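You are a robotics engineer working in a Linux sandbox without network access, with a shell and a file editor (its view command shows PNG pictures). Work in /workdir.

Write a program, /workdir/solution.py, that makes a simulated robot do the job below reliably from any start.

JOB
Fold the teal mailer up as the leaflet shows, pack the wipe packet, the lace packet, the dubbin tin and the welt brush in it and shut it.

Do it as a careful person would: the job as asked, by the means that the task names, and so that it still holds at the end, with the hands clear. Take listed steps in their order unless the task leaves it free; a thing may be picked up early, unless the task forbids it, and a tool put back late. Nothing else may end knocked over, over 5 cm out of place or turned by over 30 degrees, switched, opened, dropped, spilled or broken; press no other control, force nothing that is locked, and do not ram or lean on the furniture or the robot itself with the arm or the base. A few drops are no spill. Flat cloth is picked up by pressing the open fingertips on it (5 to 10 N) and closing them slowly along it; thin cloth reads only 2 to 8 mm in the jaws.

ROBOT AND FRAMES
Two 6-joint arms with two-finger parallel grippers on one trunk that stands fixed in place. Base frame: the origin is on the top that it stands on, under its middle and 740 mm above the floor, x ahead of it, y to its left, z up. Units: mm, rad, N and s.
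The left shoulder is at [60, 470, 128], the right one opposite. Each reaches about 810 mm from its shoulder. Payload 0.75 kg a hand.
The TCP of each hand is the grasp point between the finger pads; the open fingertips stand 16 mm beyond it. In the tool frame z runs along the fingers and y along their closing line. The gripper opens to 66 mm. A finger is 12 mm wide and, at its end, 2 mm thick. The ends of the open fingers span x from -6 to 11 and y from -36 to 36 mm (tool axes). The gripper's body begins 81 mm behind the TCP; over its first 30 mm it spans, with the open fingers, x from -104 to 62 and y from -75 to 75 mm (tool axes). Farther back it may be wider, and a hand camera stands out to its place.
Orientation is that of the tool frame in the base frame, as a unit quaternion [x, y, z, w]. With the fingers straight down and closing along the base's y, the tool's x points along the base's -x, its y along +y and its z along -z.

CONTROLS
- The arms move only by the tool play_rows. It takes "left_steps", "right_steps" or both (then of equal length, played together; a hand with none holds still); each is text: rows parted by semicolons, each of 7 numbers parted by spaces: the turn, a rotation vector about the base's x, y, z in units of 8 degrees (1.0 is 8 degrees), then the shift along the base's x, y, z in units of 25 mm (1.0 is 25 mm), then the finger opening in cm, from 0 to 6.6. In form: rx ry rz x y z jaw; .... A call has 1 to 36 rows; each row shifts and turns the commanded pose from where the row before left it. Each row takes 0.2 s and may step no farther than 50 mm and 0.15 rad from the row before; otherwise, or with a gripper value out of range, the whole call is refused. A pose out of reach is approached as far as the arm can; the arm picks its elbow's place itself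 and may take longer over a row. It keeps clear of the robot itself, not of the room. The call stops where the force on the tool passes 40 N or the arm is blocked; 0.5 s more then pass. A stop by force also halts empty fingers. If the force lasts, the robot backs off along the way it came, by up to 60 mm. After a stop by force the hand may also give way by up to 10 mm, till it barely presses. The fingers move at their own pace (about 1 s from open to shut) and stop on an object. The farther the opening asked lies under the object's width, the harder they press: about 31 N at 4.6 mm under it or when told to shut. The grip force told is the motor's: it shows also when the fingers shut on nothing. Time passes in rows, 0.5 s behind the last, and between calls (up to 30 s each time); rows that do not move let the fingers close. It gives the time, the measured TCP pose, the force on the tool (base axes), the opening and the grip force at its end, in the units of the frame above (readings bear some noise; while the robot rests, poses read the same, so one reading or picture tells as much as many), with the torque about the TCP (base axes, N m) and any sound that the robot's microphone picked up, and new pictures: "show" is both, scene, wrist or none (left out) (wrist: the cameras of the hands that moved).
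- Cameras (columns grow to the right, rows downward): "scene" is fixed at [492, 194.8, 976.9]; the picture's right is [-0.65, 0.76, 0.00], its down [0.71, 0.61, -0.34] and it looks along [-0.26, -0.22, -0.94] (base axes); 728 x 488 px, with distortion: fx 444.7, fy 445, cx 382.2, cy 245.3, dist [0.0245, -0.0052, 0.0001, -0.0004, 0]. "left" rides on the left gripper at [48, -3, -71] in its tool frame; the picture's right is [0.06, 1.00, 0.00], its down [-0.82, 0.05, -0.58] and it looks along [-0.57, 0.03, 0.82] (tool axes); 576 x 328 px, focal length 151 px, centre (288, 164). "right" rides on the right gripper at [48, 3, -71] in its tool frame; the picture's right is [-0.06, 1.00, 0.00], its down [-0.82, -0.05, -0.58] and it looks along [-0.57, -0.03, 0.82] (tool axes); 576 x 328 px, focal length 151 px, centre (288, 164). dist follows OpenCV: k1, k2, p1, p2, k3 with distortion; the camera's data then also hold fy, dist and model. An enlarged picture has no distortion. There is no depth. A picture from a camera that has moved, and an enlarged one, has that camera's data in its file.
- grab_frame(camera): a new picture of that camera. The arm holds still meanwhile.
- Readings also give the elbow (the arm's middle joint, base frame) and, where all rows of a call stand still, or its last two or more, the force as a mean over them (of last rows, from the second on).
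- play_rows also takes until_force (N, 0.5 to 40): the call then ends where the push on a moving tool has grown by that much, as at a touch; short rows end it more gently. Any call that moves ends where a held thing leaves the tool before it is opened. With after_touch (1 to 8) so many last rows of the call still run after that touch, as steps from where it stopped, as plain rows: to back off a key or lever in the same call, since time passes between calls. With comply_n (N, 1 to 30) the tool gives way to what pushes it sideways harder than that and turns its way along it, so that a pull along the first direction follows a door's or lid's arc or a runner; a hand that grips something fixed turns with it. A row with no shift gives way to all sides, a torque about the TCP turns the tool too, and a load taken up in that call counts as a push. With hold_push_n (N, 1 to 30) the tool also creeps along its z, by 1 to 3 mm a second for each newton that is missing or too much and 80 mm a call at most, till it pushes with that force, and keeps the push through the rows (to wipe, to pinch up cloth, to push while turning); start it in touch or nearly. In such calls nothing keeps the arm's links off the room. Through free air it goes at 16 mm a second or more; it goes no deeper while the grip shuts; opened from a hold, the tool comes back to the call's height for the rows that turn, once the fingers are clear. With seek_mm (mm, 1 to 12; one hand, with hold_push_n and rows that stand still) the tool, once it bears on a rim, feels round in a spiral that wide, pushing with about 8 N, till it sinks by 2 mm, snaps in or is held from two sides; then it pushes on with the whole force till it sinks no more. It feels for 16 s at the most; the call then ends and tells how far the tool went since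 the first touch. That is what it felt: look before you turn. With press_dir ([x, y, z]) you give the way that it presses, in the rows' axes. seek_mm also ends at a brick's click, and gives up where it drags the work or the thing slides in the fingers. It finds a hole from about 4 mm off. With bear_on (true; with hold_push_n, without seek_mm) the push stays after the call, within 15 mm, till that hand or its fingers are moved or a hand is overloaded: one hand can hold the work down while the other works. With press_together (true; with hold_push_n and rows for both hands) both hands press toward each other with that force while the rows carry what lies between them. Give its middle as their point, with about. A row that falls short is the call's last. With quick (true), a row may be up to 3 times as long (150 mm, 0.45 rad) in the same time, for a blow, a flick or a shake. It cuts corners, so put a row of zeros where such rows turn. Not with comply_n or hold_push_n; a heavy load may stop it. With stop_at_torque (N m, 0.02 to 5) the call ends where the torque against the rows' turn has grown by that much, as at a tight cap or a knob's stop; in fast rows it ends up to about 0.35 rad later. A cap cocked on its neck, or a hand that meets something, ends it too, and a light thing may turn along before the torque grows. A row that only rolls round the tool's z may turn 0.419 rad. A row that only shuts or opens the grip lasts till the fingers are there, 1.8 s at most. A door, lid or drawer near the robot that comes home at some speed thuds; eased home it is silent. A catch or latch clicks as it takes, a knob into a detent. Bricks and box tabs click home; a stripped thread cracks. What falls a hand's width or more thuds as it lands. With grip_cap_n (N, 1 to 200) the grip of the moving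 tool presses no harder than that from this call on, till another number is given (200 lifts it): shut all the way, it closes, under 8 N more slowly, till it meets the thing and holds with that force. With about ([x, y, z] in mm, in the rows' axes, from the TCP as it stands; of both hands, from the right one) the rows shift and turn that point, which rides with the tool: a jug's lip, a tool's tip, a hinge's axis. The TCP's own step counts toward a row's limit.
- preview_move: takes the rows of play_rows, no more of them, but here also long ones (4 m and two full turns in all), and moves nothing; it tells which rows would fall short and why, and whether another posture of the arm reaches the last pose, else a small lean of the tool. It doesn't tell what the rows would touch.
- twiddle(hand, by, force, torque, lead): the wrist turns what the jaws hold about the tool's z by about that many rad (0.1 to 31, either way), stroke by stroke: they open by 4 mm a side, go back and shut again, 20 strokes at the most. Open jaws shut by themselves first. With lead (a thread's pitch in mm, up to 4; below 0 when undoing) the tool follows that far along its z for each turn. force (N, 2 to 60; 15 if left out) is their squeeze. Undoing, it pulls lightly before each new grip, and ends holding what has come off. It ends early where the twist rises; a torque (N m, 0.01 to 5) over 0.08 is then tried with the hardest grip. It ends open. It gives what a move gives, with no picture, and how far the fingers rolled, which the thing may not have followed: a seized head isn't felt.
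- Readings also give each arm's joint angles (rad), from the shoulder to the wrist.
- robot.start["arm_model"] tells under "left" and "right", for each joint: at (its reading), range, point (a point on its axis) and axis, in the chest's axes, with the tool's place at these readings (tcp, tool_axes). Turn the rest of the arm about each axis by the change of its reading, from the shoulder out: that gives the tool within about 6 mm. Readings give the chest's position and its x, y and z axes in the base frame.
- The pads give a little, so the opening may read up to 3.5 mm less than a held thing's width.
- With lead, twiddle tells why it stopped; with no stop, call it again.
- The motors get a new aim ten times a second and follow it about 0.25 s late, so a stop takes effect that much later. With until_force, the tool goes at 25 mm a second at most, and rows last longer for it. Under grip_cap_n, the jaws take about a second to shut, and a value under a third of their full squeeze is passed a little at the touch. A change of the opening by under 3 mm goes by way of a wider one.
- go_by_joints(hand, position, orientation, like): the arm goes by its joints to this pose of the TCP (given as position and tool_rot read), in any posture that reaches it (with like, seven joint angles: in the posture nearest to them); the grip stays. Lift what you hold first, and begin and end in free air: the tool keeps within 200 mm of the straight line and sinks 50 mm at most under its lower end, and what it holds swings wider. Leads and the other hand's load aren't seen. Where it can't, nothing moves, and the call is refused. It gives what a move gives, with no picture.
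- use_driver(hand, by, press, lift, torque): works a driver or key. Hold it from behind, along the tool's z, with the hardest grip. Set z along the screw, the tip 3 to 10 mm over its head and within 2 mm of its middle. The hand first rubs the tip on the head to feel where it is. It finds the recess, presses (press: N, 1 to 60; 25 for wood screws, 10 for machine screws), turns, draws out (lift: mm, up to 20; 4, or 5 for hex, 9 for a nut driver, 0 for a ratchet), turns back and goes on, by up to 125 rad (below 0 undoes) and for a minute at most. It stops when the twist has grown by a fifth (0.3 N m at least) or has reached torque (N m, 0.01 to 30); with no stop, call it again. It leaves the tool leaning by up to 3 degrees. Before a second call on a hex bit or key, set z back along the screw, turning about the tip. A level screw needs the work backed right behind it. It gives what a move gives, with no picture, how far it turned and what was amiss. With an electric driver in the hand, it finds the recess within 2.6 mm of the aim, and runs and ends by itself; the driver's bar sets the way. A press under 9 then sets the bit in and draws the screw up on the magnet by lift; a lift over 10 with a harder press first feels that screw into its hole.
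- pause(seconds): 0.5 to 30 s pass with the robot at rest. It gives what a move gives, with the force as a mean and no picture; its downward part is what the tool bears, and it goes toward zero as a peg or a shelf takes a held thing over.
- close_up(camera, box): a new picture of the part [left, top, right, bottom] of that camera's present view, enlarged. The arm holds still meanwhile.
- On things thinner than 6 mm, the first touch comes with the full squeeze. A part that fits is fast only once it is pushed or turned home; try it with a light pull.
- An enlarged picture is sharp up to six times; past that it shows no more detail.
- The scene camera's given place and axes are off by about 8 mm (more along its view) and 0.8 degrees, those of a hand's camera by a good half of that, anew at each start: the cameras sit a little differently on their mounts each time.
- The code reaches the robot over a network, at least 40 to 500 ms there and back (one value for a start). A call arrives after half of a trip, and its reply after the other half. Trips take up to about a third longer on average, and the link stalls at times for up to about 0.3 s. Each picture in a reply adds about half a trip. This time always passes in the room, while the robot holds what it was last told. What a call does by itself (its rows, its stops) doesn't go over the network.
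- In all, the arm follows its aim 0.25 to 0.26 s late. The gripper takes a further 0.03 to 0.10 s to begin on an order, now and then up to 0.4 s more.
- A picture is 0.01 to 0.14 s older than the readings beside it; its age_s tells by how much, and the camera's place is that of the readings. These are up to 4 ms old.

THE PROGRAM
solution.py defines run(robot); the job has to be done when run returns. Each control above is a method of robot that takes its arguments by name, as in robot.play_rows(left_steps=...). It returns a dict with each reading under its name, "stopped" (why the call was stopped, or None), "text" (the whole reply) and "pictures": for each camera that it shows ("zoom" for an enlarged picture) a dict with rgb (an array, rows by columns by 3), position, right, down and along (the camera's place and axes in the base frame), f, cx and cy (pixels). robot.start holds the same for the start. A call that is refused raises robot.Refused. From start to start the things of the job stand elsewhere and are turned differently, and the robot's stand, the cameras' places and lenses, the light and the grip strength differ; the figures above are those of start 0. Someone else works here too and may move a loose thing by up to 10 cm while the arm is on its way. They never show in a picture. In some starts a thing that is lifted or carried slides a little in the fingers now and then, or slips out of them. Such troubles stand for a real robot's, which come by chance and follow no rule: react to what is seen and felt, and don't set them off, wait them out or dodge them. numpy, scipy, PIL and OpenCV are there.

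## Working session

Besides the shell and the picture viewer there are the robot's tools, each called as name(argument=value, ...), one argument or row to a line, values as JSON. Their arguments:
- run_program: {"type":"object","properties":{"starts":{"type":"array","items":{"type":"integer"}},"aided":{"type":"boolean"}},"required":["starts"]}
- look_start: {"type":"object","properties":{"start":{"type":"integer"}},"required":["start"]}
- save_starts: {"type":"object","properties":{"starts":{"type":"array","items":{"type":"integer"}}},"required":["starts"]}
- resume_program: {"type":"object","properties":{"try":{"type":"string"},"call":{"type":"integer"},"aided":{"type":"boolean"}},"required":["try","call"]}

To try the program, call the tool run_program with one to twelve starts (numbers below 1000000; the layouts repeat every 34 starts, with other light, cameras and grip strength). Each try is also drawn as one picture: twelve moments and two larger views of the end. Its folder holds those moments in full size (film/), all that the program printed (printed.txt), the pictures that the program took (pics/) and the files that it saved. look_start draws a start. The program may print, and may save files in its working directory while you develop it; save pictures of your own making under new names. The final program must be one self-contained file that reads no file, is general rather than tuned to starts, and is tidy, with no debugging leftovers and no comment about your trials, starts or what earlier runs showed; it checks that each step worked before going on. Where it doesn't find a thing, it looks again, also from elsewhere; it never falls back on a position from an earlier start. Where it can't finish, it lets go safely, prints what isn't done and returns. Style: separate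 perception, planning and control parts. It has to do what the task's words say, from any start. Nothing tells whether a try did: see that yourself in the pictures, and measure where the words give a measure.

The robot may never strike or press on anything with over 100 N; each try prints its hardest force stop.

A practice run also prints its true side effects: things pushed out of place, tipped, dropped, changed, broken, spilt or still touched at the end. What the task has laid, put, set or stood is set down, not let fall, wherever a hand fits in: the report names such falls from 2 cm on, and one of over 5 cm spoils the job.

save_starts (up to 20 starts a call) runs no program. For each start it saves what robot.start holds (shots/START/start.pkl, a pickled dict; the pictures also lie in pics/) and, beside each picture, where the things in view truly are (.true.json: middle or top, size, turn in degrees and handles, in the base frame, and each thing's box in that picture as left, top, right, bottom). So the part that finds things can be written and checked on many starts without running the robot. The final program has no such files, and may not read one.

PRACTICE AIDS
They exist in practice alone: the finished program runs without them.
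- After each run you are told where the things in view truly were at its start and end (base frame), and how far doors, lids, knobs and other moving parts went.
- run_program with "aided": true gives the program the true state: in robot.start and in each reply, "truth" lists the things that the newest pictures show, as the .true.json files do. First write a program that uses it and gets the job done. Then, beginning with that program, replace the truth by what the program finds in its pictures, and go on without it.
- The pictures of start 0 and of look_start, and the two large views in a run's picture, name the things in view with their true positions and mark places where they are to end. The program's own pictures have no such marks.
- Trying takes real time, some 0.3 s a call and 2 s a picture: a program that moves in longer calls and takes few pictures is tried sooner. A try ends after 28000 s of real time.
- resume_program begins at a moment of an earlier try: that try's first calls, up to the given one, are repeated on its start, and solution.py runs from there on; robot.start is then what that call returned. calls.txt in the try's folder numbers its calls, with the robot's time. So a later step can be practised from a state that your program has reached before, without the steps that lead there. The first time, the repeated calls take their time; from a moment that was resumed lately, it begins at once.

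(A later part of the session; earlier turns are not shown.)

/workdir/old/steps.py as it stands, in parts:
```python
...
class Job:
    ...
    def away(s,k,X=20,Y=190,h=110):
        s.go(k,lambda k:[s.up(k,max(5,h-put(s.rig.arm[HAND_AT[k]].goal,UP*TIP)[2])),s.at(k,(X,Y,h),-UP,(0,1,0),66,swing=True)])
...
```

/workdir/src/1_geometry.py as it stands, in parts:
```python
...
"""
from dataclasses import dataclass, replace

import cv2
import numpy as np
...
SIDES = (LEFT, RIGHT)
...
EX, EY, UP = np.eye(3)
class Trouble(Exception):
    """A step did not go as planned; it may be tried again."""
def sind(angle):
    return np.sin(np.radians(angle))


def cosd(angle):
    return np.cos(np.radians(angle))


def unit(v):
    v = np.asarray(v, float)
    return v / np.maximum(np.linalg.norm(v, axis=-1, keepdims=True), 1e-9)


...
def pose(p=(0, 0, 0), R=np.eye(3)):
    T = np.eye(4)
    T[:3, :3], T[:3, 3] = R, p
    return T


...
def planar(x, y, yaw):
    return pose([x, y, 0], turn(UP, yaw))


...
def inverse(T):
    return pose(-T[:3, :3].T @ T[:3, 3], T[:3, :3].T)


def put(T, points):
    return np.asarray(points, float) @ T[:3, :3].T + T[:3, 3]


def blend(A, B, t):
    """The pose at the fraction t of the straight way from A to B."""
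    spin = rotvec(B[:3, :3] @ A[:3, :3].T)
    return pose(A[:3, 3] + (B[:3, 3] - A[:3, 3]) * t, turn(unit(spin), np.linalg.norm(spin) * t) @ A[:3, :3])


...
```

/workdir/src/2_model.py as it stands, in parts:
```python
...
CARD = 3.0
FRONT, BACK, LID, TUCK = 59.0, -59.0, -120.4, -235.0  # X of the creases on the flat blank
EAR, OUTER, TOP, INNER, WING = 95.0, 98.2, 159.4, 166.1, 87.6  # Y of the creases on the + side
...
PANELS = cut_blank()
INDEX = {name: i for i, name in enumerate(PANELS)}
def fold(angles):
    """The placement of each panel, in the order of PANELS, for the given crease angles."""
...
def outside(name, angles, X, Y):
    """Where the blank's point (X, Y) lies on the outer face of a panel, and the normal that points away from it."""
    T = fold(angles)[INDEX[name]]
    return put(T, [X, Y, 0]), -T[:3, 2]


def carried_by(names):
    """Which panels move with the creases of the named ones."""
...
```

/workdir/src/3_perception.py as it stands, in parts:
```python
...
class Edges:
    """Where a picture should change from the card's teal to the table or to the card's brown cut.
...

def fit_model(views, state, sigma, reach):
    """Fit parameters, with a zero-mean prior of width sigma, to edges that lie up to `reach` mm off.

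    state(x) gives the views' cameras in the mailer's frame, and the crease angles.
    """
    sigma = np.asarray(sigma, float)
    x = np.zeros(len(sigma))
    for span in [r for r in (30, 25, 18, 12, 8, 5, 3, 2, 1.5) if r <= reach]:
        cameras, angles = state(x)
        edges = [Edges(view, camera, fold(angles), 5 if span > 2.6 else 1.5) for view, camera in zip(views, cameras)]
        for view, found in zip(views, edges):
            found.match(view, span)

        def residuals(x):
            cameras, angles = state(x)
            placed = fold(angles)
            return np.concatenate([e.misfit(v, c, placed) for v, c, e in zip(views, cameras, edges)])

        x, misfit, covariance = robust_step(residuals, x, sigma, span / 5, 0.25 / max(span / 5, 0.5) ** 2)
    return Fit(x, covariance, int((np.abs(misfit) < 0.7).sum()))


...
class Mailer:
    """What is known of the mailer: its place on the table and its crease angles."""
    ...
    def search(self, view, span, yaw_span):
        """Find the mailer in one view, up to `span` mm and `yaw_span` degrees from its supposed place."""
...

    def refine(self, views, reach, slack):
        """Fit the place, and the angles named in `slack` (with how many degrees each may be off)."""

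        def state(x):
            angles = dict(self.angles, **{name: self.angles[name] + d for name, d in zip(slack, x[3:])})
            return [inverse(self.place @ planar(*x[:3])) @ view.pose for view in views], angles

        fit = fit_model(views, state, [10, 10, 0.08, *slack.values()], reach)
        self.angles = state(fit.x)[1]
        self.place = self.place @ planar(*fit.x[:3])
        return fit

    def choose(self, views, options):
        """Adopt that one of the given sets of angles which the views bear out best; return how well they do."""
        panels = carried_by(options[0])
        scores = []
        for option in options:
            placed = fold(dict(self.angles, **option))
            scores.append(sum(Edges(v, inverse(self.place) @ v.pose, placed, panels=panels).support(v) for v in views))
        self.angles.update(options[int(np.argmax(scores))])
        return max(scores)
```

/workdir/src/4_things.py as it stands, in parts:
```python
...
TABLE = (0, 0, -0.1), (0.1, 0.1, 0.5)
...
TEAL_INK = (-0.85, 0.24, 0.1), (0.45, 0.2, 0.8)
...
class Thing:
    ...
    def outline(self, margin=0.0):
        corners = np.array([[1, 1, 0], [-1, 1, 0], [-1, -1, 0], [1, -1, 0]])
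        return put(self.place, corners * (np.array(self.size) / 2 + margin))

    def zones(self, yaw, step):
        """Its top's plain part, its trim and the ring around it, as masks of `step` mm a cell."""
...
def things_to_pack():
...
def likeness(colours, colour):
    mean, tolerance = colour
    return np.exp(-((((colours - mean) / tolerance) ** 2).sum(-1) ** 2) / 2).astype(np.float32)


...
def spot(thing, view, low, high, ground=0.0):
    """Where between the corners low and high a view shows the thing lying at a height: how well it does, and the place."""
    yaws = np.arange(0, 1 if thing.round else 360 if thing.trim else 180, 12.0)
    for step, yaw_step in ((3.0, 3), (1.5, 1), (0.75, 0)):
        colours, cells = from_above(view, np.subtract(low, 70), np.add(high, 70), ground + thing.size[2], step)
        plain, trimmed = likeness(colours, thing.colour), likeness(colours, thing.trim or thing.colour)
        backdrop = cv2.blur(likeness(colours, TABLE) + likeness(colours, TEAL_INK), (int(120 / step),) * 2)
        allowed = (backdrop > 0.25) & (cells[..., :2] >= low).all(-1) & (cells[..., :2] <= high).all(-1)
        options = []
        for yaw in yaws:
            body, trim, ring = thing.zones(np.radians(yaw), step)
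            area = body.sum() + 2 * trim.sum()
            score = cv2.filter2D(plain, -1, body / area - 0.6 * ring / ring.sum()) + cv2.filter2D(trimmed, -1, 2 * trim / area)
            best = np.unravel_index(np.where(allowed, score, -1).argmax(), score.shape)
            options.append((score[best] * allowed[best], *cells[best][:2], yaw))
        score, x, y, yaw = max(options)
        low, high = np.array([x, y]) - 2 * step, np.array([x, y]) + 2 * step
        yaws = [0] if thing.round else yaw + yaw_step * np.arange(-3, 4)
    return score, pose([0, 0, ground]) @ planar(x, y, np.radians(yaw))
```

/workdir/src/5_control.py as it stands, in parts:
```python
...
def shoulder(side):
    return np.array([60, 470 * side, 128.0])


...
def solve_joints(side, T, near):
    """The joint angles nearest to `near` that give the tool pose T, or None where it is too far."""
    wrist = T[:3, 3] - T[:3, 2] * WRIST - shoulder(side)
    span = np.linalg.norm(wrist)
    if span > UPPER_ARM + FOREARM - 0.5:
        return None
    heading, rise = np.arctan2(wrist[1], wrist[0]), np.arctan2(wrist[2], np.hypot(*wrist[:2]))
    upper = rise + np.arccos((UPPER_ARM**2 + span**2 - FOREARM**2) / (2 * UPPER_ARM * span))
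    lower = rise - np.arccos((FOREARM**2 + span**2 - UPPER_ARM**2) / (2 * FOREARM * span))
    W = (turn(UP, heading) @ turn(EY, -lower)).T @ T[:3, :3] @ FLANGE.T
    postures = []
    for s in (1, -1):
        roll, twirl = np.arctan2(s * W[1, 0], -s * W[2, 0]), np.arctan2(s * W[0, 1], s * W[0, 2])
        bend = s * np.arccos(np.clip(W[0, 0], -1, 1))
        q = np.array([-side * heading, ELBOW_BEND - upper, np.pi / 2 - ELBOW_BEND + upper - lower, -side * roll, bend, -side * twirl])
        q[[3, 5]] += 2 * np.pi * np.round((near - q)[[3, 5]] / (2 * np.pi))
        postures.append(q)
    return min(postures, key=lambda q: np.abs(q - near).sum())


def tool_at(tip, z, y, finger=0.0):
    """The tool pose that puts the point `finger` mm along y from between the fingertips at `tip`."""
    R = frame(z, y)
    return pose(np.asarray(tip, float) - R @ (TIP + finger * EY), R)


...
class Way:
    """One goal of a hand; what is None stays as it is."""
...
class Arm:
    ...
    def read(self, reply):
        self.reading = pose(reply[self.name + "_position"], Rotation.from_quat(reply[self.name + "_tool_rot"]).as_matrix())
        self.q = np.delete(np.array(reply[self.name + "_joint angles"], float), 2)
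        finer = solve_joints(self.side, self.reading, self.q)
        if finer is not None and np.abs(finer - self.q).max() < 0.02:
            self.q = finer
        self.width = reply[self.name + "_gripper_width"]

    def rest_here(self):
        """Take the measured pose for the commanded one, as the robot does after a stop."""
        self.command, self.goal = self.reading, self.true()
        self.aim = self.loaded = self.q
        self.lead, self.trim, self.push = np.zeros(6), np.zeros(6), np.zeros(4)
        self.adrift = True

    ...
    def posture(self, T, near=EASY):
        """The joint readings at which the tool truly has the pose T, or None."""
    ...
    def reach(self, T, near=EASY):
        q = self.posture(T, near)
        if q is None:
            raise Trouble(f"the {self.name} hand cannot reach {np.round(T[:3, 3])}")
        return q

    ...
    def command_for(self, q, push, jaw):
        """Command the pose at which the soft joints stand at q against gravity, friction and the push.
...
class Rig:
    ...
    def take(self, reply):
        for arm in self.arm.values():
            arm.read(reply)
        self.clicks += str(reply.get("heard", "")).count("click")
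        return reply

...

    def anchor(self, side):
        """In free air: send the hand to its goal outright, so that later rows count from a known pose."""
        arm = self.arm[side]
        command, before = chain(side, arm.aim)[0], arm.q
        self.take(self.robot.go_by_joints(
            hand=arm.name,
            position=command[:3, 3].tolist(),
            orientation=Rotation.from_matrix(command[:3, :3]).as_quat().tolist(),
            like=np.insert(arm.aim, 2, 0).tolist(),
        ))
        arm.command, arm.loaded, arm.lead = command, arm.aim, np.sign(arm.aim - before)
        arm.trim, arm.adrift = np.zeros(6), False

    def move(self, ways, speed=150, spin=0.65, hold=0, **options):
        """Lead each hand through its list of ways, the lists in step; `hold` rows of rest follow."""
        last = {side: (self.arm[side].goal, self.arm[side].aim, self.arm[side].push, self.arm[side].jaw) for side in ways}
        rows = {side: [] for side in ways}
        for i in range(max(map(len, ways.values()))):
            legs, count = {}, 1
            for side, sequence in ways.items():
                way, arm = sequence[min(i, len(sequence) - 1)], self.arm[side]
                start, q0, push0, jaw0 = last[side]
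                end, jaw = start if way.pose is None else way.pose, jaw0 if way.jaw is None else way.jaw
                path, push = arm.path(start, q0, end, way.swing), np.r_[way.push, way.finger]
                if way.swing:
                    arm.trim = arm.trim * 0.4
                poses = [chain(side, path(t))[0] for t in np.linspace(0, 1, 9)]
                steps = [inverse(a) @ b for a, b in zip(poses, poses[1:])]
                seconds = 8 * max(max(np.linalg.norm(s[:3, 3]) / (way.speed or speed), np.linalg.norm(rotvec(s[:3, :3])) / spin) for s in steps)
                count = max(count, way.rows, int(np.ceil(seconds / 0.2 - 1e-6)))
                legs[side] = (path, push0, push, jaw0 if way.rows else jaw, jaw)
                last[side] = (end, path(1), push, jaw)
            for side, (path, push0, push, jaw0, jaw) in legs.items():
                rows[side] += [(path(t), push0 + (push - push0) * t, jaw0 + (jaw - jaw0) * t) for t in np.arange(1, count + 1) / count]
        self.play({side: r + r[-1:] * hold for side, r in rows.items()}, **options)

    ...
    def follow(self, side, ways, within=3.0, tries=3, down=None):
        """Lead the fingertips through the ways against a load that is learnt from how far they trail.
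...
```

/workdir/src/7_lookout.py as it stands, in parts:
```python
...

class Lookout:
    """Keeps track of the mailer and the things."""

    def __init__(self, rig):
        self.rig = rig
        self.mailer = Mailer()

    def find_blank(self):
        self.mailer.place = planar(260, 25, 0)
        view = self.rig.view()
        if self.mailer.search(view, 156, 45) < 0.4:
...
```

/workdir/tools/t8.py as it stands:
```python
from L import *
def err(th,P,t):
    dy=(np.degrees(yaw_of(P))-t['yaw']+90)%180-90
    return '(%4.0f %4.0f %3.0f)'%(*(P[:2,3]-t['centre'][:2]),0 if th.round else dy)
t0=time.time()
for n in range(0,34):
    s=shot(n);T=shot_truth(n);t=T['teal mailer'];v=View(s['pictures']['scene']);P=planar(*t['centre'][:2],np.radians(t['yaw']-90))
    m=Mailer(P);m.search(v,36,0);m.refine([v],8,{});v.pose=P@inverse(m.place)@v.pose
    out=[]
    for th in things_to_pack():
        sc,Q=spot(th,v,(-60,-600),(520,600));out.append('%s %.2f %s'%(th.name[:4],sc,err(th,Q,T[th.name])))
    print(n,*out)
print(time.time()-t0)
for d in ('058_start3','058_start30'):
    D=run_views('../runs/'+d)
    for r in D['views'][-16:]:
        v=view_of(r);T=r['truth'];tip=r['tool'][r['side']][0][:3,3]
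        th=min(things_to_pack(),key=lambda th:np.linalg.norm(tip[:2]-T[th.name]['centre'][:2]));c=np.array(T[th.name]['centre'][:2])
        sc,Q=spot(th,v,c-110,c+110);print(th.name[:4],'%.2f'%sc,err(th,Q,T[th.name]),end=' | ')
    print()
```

```bash
cd /workdir; python3 - <<'E'
p='src/4_things.py';s=open(p).read()
a=s.index('        backdrop = ');b=s.index('            best = ')
s=s[:a]+'''        backdrop = cv2.blur(likeness(colours, TEAL_INK if ground else TABLE), (int(120 / step),) * 2)
        allowed = (backdrop > 0.2) & (cells[..., :2] >= low).all(-1) & (cells[..., :2] <= high).all(-1)
        options = []
        for yaw in yaws:
            body, trim, ring = (zone / max(zone.sum(), 1) for zone in thing.zones(np.radians(yaw), step))
            score = cv2.filter2D(plain, -1, body - ring)
            if thing.trim:
                score *= np.sqrt(np.abs(cv2.filter2D(trimmed, -1, trim)))
'''+s[b:]
open(p,'w').write(s)

p='src/3_perception.py';s=open(p).read()
s=s.replace('def fit_model(views, state, sigma, reach):','def fit_model(views, state, sigma, reach, panels=None):')
s=s.replace('5 if span > 2.6 else 1.5) for view','5 if span > 2.6 else 1.5, panels) for view')
s=s.replace('def refine(self, views, reach, slack):','def refine(self, views, reach, slack, panels=None):')
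s=s.replace('*slack.values()], reach)','*slack.values()], reach, panels)')
a=s.index('    def choose(')
s=s[:a]+'''    def edges(self, views, angles, panels=None):
        placed = fold(angles)
        return [Edges(view, inverse(self.place) @ view.pose, placed, panels=panels) for view in views]

    def choose(self, views, candidates):
        """Adopt that combination of the candidate angles of some creases which the views bear out best."""
        panels = carried_by(candidates)

        def support(angles):
            return sum(edges.support(view) for view, edges in zip(views, self.edges(views, angles, panels)))

        self.angles = max((dict(self.angles, **dict(zip(candidates, c))) for c in product(*candidates.values())), key=support)

    def agreement(self, views, panels=None):
        """The share of its edges that the views bear out, less the share that they gainsay."""
        edges = self.edges(views, self.angles, panels)
        return sum(e.support(view) for view, e in zip(views, edges)) / (1 + sum(len(e.panel) for e in edges))
'''
open(p,'w').write(s)
p='src/1_geometry.py';s=open(p).read()
s=s.replace('import dataclass, replace\n','import dataclass, replace\nfrom itertools import product\n')
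open(p,'w').write(s)

p='src/5_control.py';s=open(p).read()
s=s.replace('''    return min(postures, key=lambda q: np.abs(q - near).sum())''','''    return min(postures, key=lambda q: np.abs(q - near) @ [1, 1, 1, 1, 3, 1])''')
s=s.replace('''        self.lead, self.trim, self.push = np.zeros(6), np.zeros(6), np.zeros(4)
        self.adrift = True''','''        self.lead, self.trim, self.push = np.zeros(6), np.zeros(6), np.zeros(4)
        self.adrift = True  # rows then count from a pose that is only roughly known''')
a=s.index('    def anchor(');b=s.index('        last = {side:')
s=s[:a]+'''    def jump(self, side, q):
        """Send an arm to these joint angles outright, even through its wrist's stretched posture."""
        arm = self.arm[side]
        arm.trim = np.zeros(6)
        arm.command_for(q, np.zeros(4), arm.jaw)
        try:
            self.take(self.robot.go_by_joints(
                hand=arm.name,
                position=arm.command[:3, 3].tolist(),
                orientation=Rotation.from_matrix(arm.command[:3, :3]).as_quat().tolist(),
                like=np.insert(q, 2, 0).tolist(),
            ))
        except self.robot.Refused as refusal:
            arm.rest_here()
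            raise Trouble(str(refusal)) from refusal
        arm.adrift = False

    def move(self, ways, speed=150, spin=0.65, hold=0, **options):
        """Lead each hand through its list of ways, the lists in step; `hold` rows of rest follow."""
        for side, (first, *_) in ways.items():
            if first.swing:
                arm = self.arm[side]
                q = arm.reach(first.pose)
                if arm.adrift or q[4] * arm.aim[4] < 0.1:
                    self.jump(side, q)
'''+s[b:]
open(p,'w').write(s)
E
cat > src/6_planning.py <<'E'
# ======================================================================================
# Planning: where the hands go
#
# Ways are written in the mailer's frame for the left hand; placed() mirrors them for the right.
# A crease springs back to about 0.57 * (its largest angle - 12 degrees), so all are bent too far.
# ======================================================================================

MAST = 45  # the radius of the robot's mast, which stands on the origin; the flat lid passes under it
FOLDING_PLACE = planar(220, 0, 0)  # both hands reach all panels
RAISING_PLACE = planar(336, 0, -0.04)  # the rising lid clears the mast
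ROLLING_PLACE = planar(230, 0, 0)
SHUTTING_PLACE = planar(172, 0, 0)  # the wrists can bend far enough to pinch the wings


def at(tip, z, y, jaw=0.0, finger=0, close=None, **more):
    """The way that puts the fingertips at `tip`, or with finger = +-1 one of them; the jaws may then `close` further."""
    offset = finger * (jaw / 2 + 1)
    return Way(tool_at(tip, z, np.asarray(y, float), offset), jaw if close is None else close, finger=offset, **more)


def placed(way, side, place):
    mirror = np.diag([1.0, side, 1, 1])
    T = None if way.pose is None else place @ mirror @ way.pose @ mirror
    return replace(way, pose=T, push=(place @ mirror)[:3, :3] @ way.push, finger=way.finger * side)


def slant(heading, dip):
    """Tool z and y for fingers that dip below the level: inward from the side at heading 0, from the front at 90."""
    level = np.array([-sind(heading), -cosd(heading), 0])
    return level * cosd(dip) - UP * sind(dip), -level * sind(dip) - UP * cosd(dip)


def vantage():
    """Clear of the mailer, which the hand's camera sees from there."""
    return at((20, 250, 190), (-0.1, -0.45, -1), EY, 66, swing=True)


def calibration_ways(place):
    """Varied poses from which each hand's camera sees the flat blank."""
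    middle = pose([np.clip(place[0, 3], 220, 300), place[1, 3] / 2, 110])
    for x, y, forward, inward, roll in (
        (0, 150, 0, 0.3, -40), (50, 150, -0.7, 0.3, 0), (-60, 130, -0.3, 0.6, -100), (-20, 170, -0.9, 0.9, -130),
        (40, 130, 0.1, 0.2, 60), (0, 170, -0.2, 1.0, 110), (-90, 140, 0, 0.4, -10), (70, 140, 0.5, 0.3, -70),
    ):
        T = tool_at([x, y, 0], [forward, -inward, -1], EY) @ planar(0, 0, np.radians(roll))
        yield {side: placed(Way(T, 66, swing=True), side, middle) for side in SIDES}


def pinning(X, Y, lean, force, y=-EX, jaw=50):
    """Set both fingertips on the flat card and press it to the table."""

    def above(height, **more):
        return at((X, Y, height), (*lean, -1), y, jaw, **more)

    return [above(110, swing=True), above(15), above(5, speed=25), above(5, push=-force * UP, rows=3)]


def nip_back_ear(angle, height=0, force=0, shut=False, **more):
    """One fingertip on the back ear's crease, the other at its edge, tilted about the first by `angle`."""
    span = 61.4
    width = span - (3 + angle / 20 if angle else 0)
    along, into = EY * cosd(angle - 2.15) + UP * sind(angle - 2.15), EY * sind(angle - 2.15) - UP * cosd(angle - 2.15)
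    close = 46 if shut else 66 if angle else span
    return at((-86, EAR - 4.5 + (span - width) / 2, CARD + height), into, along, width, -1, close, push=-force * UP, **more)


def behind_back_ear(angle, radius, force=0, **more):
    point, normal = outside("back ear+", {"back ear+": angle}, -86, EAR + radius)
    return at(point + 2 * normal, *slant(25, np.interp(angle, [60, 160], [45, 75])), 22, 1, push=-force * normal, **more)


def back_ear_sweep():
    over = [behind_back_ear(a, np.interp(a, [20, 60], [46, 42]), 1.5) for a in np.linspace(18, 172, 12)]
    flat = behind_back_ear(172, 42, 10, rows=2)
    back = [behind_back_ear(*p, speed=80) for p in ((168, 42, 1), (145, 44, 0.5), (120, 52), (105, 66), (100, 100))]
    return over + [flat, flat] + back


def on_back_ear(back, lean, jaw, height=40, **more):
    """Jaws round the folded back ear, `height` from its crease, the fingers leaning forward by `lean` degrees."""
    point, normal = outside("back ear+", {"back": back, "back ear+": 93}, BACK - 32, EAR + height)
    return at(point - normal * CARD / 2, (sind(lean), 0, -cosd(lean)), EY, jaw, **more)


def raising_back_wall(back, jaw=0, height=40, **more):
    """The pinched back ear as a lever: pushed round the crease while the floor is pinned, and then straight down."""
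    round_crease = np.array([sind(back + 51), 0, cosd(back + 51)]) * np.interp(back, [0, 12, 60], [0, 6, 4.5])
    push = (round_crease if back <= 62 else np.array([1, 0, -6.0])) * (jaw == 0)
    return on_back_ear(back, 55 - 0.93 * back, jaw, height, push=push, **more)


def behind_front_wall(angle, radius, force=0, jaw=22, **more):
    point, normal = outside("front", {"front": angle}, FRONT + radius, 45)
    return at(point + normal, *slant(55, np.interp(angle, [60, 160], [42, 48])), jaw, 1, push=-force * normal, **more)


def front_wall_start():
    """Bend the front wall, whose edge lies between the open jaws, just enough for it to stay up a little."""
    up = [behind_front_wall(a, 49, 3.5, 66) for a in (20, 32, 44, 56)]
    return up + [behind_front_wall(*p, jaw=66) for p in ((40, 50, 1), (24, 56), (20, 80), (35, 110))]


def front_wall_sweep():
    over = [behind_front_wall(a, np.interp(a, [20, 50], [50, 46]), np.interp(a, [135, 150], [3.5, 6])) for a in np.linspace(20, 168, 16)]
    flat = behind_front_wall(172, 46, 14, rows=2)
    back = [behind_front_wall(*p, speed=60) for p in ((165, 46, 3), (140, 46, 2), (115, 50, 1), (98, 58), (90, 75), (85, 95))]
    return over + [flat, flat] + back


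def on_front_wall(angle, radius, jaw, Y=22, lift=0, **more):
    """Jaws round the raised front wall, their tips `radius` from its crease."""
    tip = (FRONT + radius * cosd(angle), Y + 0.35 * (radius - 42), CARD / 2 + radius * sind(angle) + lift)
    return at(tip, (-cosd(angle), -0.35, -sind(angle)), -EX, jaw, **more)


def front_ear_sweep(front):
    def behind(angle, force=0, lift=0, **more):
        point, normal = outside("front ear+", {"front": front, "front ear+": angle}, FRONT + 38, EAR + 44)
        return at(point + 6 * normal + lift * UP, -UP - 0.2 * normal, -EX, push=-force * normal, **more)

    over = [behind(a, 1.2, speed=60) for a in np.linspace(-45, 178, 12)]
    flat = behind(178, 3.5, rows=2)
    back = [behind(a, 1.2 * max(0, a - 90) / 90, speed=80) for a in np.linspace(170, 80, 7)]
    return [behind(-65, lift=60, swing=True), behind(-65)] + over + [flat, flat] + back + [behind(80, lift=60)]


def behind_side(outer, top, inner, radius, force=0, dip=44, **more):
    """Shut fingers against the inner wall, `radius` from its crease."""
    point, normal = outside("inner+", {"outer+": outer, "top+": top, "inner+": inner}, 8, INNER + radius)
    z, y = slant(12, dip)
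    return at(point + 4 * normal, z, np.cross(z, y), push=-force * normal, **more)


def side_sweep():
    """Stand the side up, then push near its top, which so creases before the inner wall's crease does."""
    return [behind_side(*p) for p in (
        (15, 2, 2, 48, 1.5, 41), (28, 3, 3, 47, 1.5, 35), (42, 3, 3, 44, 1.5, 29), (56, 4, 4, 38, 1.5, 25),
        (70, 4, 4, 28, 1.5, 22), (82, 4, 4, 26, 1.5, 22), (88, 6, 4, 26, 3, 24), (89, 15, 9, 26, 4.5, 30),
        (89, 30, 10, 26, 4.5, 38), (89, 45, 10, 26, 4.5, 46), (89, 60, 10, 26, 4.5, 54), (89, 75, 10, 26, 4.5, 62),
        (89, 90, 10, 26, 4.5, 68), (89, 90, 10, 26, 4.5, 68), (86, 84, 10, 28, 0, 68), (78, 75, 10, 32, 0, 65),
        (62, 60, 6, 40, 0, 55), (52, 52, 4, 55, 0, 50), (42, 42, 2, 90, 0, 50),
    )]


def rolling_side():
    """Open fingers, one on the outer wall and one on the inner, that roll the side in and end astride it."""

    def inner_wall(outer, top, inner):
        point, normal = outside("inner+", {"outer+": outer, "top+": top, "inner+": inner}, 10, INNER + 44)
        return point + 1.2 * normal, normal

    def raising(outer, top, dip, force=0, **more):
        point, normal = inner_wall(outer, top, 4)
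        return at(point, *slant(0, dip), 66, -1, push=-force * normal, **more)

    def astride(top, inner, force, **more):
        point = inner_wall(89, top, inner)[0]
        width = OUTER + 3.5 - point[1]
        drop = np.clip(point[2] - 38, 1, np.sqrt(max(68**2 - width**2, 1)))
        dip = np.degrees(np.arctan2(width, drop))
        return at(point, *slant(0, dip), np.hypot(width, drop) - 2, -1, push=-force * UP, **more)

    ready = [raising(15, 45, 38, swing=True), raising(30, 45, 31)]
    roll = [raising(outer, 47, dip, force) for outer, dip, force in ((45, 27, 0.5), (60, 27, 1), (75, 29, 1.5), (88, 35, 2))]
    roll += [astride(*p) for p in ((62, 4, 2), (76, 5, 3), (88, 8, 3.5))]
    roll += [astride(*p, rows=2) for p in ((88, 8, 3.5), (90, 20, 3.5), (90, 32, 3.5), (90, 45, 3.5), (88, 60, 2), (84, 76, 0), (80, 88, -2))]
    return ready, roll


def on_side_wall(jaw, height=30, X=10, **more):
    return at((X, EAR, height), -UP, EY, jaw, **more)


def pinching(name, angles, X, Y, heading, jaw, back=0, **more):
    """Jaws round a flap at the blank's point (X, Y), come in from its side edge at `heading`, or `back` mm short of it."""
    T = fold(angles)[INDEX[name]]
    z = T[:3, :3] @ [cosd(heading), -sind(heading), 0]
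    return at(put(T, [X, Y, CARD / 2]) - back * z, z, T[:3, 2], jaw, **more)


def on_tuck(angles, tuck, jaw=0, back=0, **more):
    return pinching("tuck", dict(angles, tuck=tuck), TUCK - 24, 63, 50, jaw, back, **more)


def on_wing(angles, wing, lid, jaw=0, back=0, down=0, **more):
    angles = dict(angles, **{"wing+": wing, "lid": lid})
    return pinching("wing+", angles, LID - 76, WING + 33, 39, jaw, back, push=-down * UP, **more)


def backstop():
    """Set the fingertips on the table behind the back wall, so that the box cannot slide away."""

    def behind(*tip, **more):
        return at(tip, (0.55, -0.8, -1), EX, **more)

    return ([behind(-85, 125, 90, swing=True), behind(-78, 80, 28), behind(-72, 62, 14), behind(-66, 62, 6, speed=40)],
            [behind(-65, 62, 2, speed=20), behind(-65, 62, 2, push=-14 * UP, rows=3)])


def astride_tuck(angles, lid, tuck, back=0, wider=0, **more):
    """One fingertip on the lid and one on the tuck flap, beyond the lid's middle."""
    angles = dict(angles, lid=lid, tuck=tuck)
    on_lid, on_flap = (point + 1.5 * normal for point, normal in (
        outside("lid", angles, TUCK + 22, -50), outside("tuck", angles, TUCK - 30, -50)))
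    across = unit(on_flap - on_lid)
    z = unit(np.cross(EY, across) - 0.4 * EY)
    return at(on_lid - back * z, z, across, min(66, np.linalg.norm(on_flap - on_lid) - 2 + wider), -1, **more)


def pressing_lid(angles, lid, dip, force=0, height=0, **more):
    point = outside("lid", dict(angles, lid=lid), TUCK + 22, -50)[0]
    z, y = slant(90, dip)
    return at(point + (1.5 + height) * UP, z - 0.4 * EY, y, 50, -1, push=-force * UP, **more)


# ======================================================================================
# Planning: the things
# ======================================================================================

# Each thing's place in the box, in the order of packing: two layers, clear of the wings and the tuck flap.
PACKING = {
    "wipe packet": pose([-6, -30, CARD]),
    "lace packet": pose([-6, 30, CARD]),
    "dubbin tin": pose([-6, -30, CARD + 17]),
    "welt brush": pose([-6, 30, CARD + 17]),
}
GRIP = tool_at((0, 0, 4), (-sind(15), 0, -cosd(15)), EY)  # in a thing's frame; it leans away from the open lid
CARRY_HEIGHT = 30


def gap(points, polygon):
    """How far the nearest of some points lies outside a convex polygon."""
    hull = cv2.convexHull(np.float32(polygon)[:, :2])
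    return min(-cv2.pointPolygonTest(hull, (float(x), float(y)), True) for x, y, *_ in points)


def working_areas(place):
    """Convex areas that the blank sweeps from where it lies, and in which the hands work low."""
    parts = [[(x, y, 0) for x in xs for y in (-half, half)] for xs, half in (((-61, 61), 226), ((-120, 120), 150), ((-290, -120), 139))]
    way = [blend(place, FOLDING_PLACE, t) for t in np.linspace(0, 1, 5)]
    areas = [np.r_[put(a, part), put(b, part)] for a, b in zip(way, way[1:]) for part in parts]
    areas += [np.r_[put(FOLDING_PLACE, part), put(RAISING_PLACE, part)] for part in parts]
    hands = [[(x, y, 0) for x in xs for y in (-half, half)] for xs, half in (((-35, 60), 270), ((-125, 150), 195))]
    return areas + [put(FOLDING_PLACE, part) for part in hands]


def room_around(thing, areas):
    corners = thing.outline()
    rim = np.concatenate([np.linspace(a, b, 3, endpoint=False) for a, b in zip(corners, np.roll(corners, 1, 0))])
    return min(gap(rim, area) for area in areas)


def grips(thing, arm, others):
    """The frames in which the hand could take a thing where it lies, the best first."""
    rated = []
    for yaw in np.radians(np.arange(0, 360, 30 if thing.round else 180)):
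        place = thing.place @ planar(0, 0, yaw)
        postures = [arm.posture(pose(height * UP) @ place @ GRIP) for height in (0, 110)]
        if all(q is not None and q[4] > 0.3 for q in postures):
            fingers = put(place, [[x, y, 0] for x in (-8, 12) for y in (-42, 42)])
            cramped = max([12 - gap(fingers, other.outline()) for other in others] + [0])
            body = put(place, [130, 0, 0])[:2]
            near_robot = max(0, 140 - np.linalg.norm(body - shoulder(arm.side)[:2]), MAST + 50 - np.linalg.norm(body))
            rated.append((0.3 * cramped + 0.05 * near_robot + abs(postures[0][5] - 1), place))
    return [place for _, place in sorted(rated, key=lambda pair: pair[0])]


def parking_place(thing, arm, areas, others):
    """The nearest place out of the way at which the hand can set a thing down and take it again."""
    spots = [planar(x, arm.side * y, yaw) for x in range(0, 301, 20) for y in range(220, 521, 20) for yaw in np.radians([0, -45 * arm.side, 45 * arm.side])]
    for place in sorted(spots, key=lambda place: np.linalg.norm(place[:2, 3] - thing.place[:2, 3])):
        parked = replace(thing, place=place)
        if (gap([shoulder(arm.side)], parked.outline()) > 135
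                and room_around(parked, areas) > 25
                and all(room_around(parked, [other.outline()]) > 35 for other in others)
                and all(arm.posture(pose(height * UP) @ place @ GRIP) is not None for height in (0, 110))):
            return place
    raise Trouble(f"there is no room to put the {thing.name} aside")
E
python3 - <<'E'
p='/workdir/src/7_lookout.py';s=open(p).read()
s=s.replace('''        self.mailer = Mailer()
''','''        self.mailer = Mailer()
        self.things = things_to_pack()
''')
s+='''
    def look(self, *doubts):
        """Bring the mailer's place up to date, and the crease angles in doubt: dicts of the values that they may have."""
        mailer = self.mailer
        corners = np.concatenate([put(mailer.place @ T, np.c_[p.outline, 0 * p.outline[:, 0]]) for T, p in zip(fold(mailer.angles), PANELS.values())])
        bounds = np.r_[corners - 25, corners + 25, put(mailer.place, [[0, 0, 120]])]
        views = [self.rig.view(side, bounds) for side in (None, *SIDES)]
        names = [name for doubt in doubts for name in doubt]
        sure = ~carried_by(names)
        mailer.refine(views, 18, {}, sure)
        if mailer.agreement(views, sure) < LEAST_AGREEMENT:
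            mailer.search(self.rig.view(), 120, 30)
            views = [self.rig.view(side) for side in (None, *SIDES)]
            mailer.refine(views, 12, {}, sure)
        for doubt in doubts:
            mailer.choose(views, doubt)
        mailer.refine(views, 5, {name: 5 for name in PANELS if name in names or abs(mailer.angles[name]) > 20})
        if mailer.agreement(views) < LEAST_AGREEMENT:
            raise Trouble("the mailer does not look as expected")

    def find_things(self, things):
        """Look for those of the things whose place is unknown, from more and more places."""
        for x, y in ((210, 330), (280, 130), (120, 290), (330, 330), (260, 450)):
            if all(thing.place is not None for thing in things):
                return
            way = at((x, y, 200), -UP, EY, 66, swing=True)
            self.rig.move({side: [placed(way, side, np.eye(4))] for side in SIDES}, speed=200)
            for side in (None, *SIDES):
                missing = [thing for thing in things if thing.place is None]
                view = self.rig.view(side) if missing else None
                for thing in missing:
                    score, place = spot(thing, view, (-80, -620), (540, 620))
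                    if score > LEAST_LIKENESS:
                        thing.place = place
        for thing in things:
            if thing.place is None:
                raise Trouble(f"the {thing.name} is not in sight")

    def sight(self, thing, side, near, within):
        """The thing's place as a hand's camera sees it, up to `within` mm from the place `near`; None if it is not there."""
        middle = near[:3, 3]
        view = self.rig.view(side, middle + np.array([[x, y, 10] for x in (-1, 1) for y in (-1, 1)]) * [within + 50, within + 50, 1])
        score, place = spot(thing, view, middle[:2] - within, middle[:2] + within, middle[2])
        return place if score > LEAST_LIKENESS else None
'''
s=s.replace('''

class Lookout:''','''LEAST_AGREEMENT = 0.1
LEAST_LIKENESS = 0.4


class Lookout:''')
open(p,'w').write(s)
E
cd tools; sed -i 's/range(0,34)/range(0,34,2)/' t8.py; python3 t8.py | cut -c1-200
```

```text
0 wipe 0.74 (   2    2   0) lace 0.59 (   1    3   0) dubb 0.06 ( -78  686   0) welt 0.85 (   1    1  -1)
2 wipe 0.60 (   0   -2   0) lace 0.41 (  -0   -0   1) dubb 0.41 (  -1   -3   0) welt 0.90 (   0   -1   0)
4 wipe 0.70 (  -0   -2  -0) lace 0.59 (  -2   -1   1) dubb 0.05 (-175  553   0) welt 0.70 (   4    1   0)
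6 wipe 0.13 (  -4    1   4) lace 0.57 (  -2    4   0) dubb 0.43 (   0    2   0) welt 0.88 (   2   -2   0)
8 wipe 0.77 (  -2   -6   0) lace 0.55 (  -4   -6  -0) dubb 0.07 (-196  820   0) welt 0.84 (  -0    3   1)
10 wipe 0.82 (   4   -3   0) lace 0.58 (   2   -4  -0) dubb 0.42 (  -2    6   0) welt 0.52 (  -1    6   0)
12 wipe 0.65 (  -0   -2   0) lace 0.65 (   0   -2   0) dubb 0.14 (   2    4   0) welt 0.76 (   0    0   0)
14 wipe 0.79 (  -3    2   1) lace 0.65 (  -4    4   1) dubb 0.26 (   0   -0   0) welt 0.91 (   1   -2   0)
16 wipe 0.71 (   5   -4   0) lace 0.49 (   4   -7   2) dubb 0.60 (  -1    1   0) welt 0.89 (  -0    2   0)
18 wipe 0.59 (  -1   -3   2) lace 0.59 (   1   -6   1) dubb 0.42 (  10    4   0) welt 0.85 (   7    7   1)
20 wipe 0.76 (   0   10   1) lace 0.54 (   2   10   2) dubb 0.52 (   1   -0   0) welt 0.67 (   6    0   0)
22 wipe 0.39 (  -4    7   2) lace 0.57 (  -1    3   0) dubb 0.24 (   0    2   0) welt 0.86 (   2   -0   0)
24 wipe 0.72 (  -1    4   1) lace 0.55 (  -2   -0   1) dubb 0.47 (   2    0   0) welt 0.01 (-255  760  23)
26 wipe 0.23 (  -3   -3   0) lace 0.50 (   0   -2   1) dubb 0.04 ( -46  644   0) welt 0.91 (   4    0   1)
28 wipe 0.71 (  -1   -4  -0) lace 0.34 (  -2   -2   0) dubb 0.17 (  -0    2   0) welt 0.84 (   2    1   1)
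30 wipe 0.47 (   0   -4   1) lace 0.43 (   2   -2   0) dubb 0.42 (   8    7   0) welt 0.75 (   4    6   1)
32 wipe 0.69 (  -3   10   0) lace 0.60 (   4    9  -1) dubb 0.06 (-259  537   0) welt 0.89 (  -2   -1   0)
40.77640771865845
wipe 0.76 (   2   -4  -0) | wipe 0.83 (   2   -4  -0) | dubb 0.63 (  -0   -2   0) | dubb 0.69 (  -0   -1   0) | wipe 0.78 (   2   -4  -0) | wipe 0.80 (   2   -4  -0) | dubb 0.68 (  -0   -2   0) | dubb
wipe 0.76 (  -4    0   1) | wipe 0.76 (  -4    0   1) | dubb 0.62 (  -6    2   0) | dubb 0.71 (  -6    2   0) | wipe 0.83 (  -4    1   1) | wipe 0.81 (  -4    1   1) | dubb 0.70 (  -6    2   0) | dubb
```

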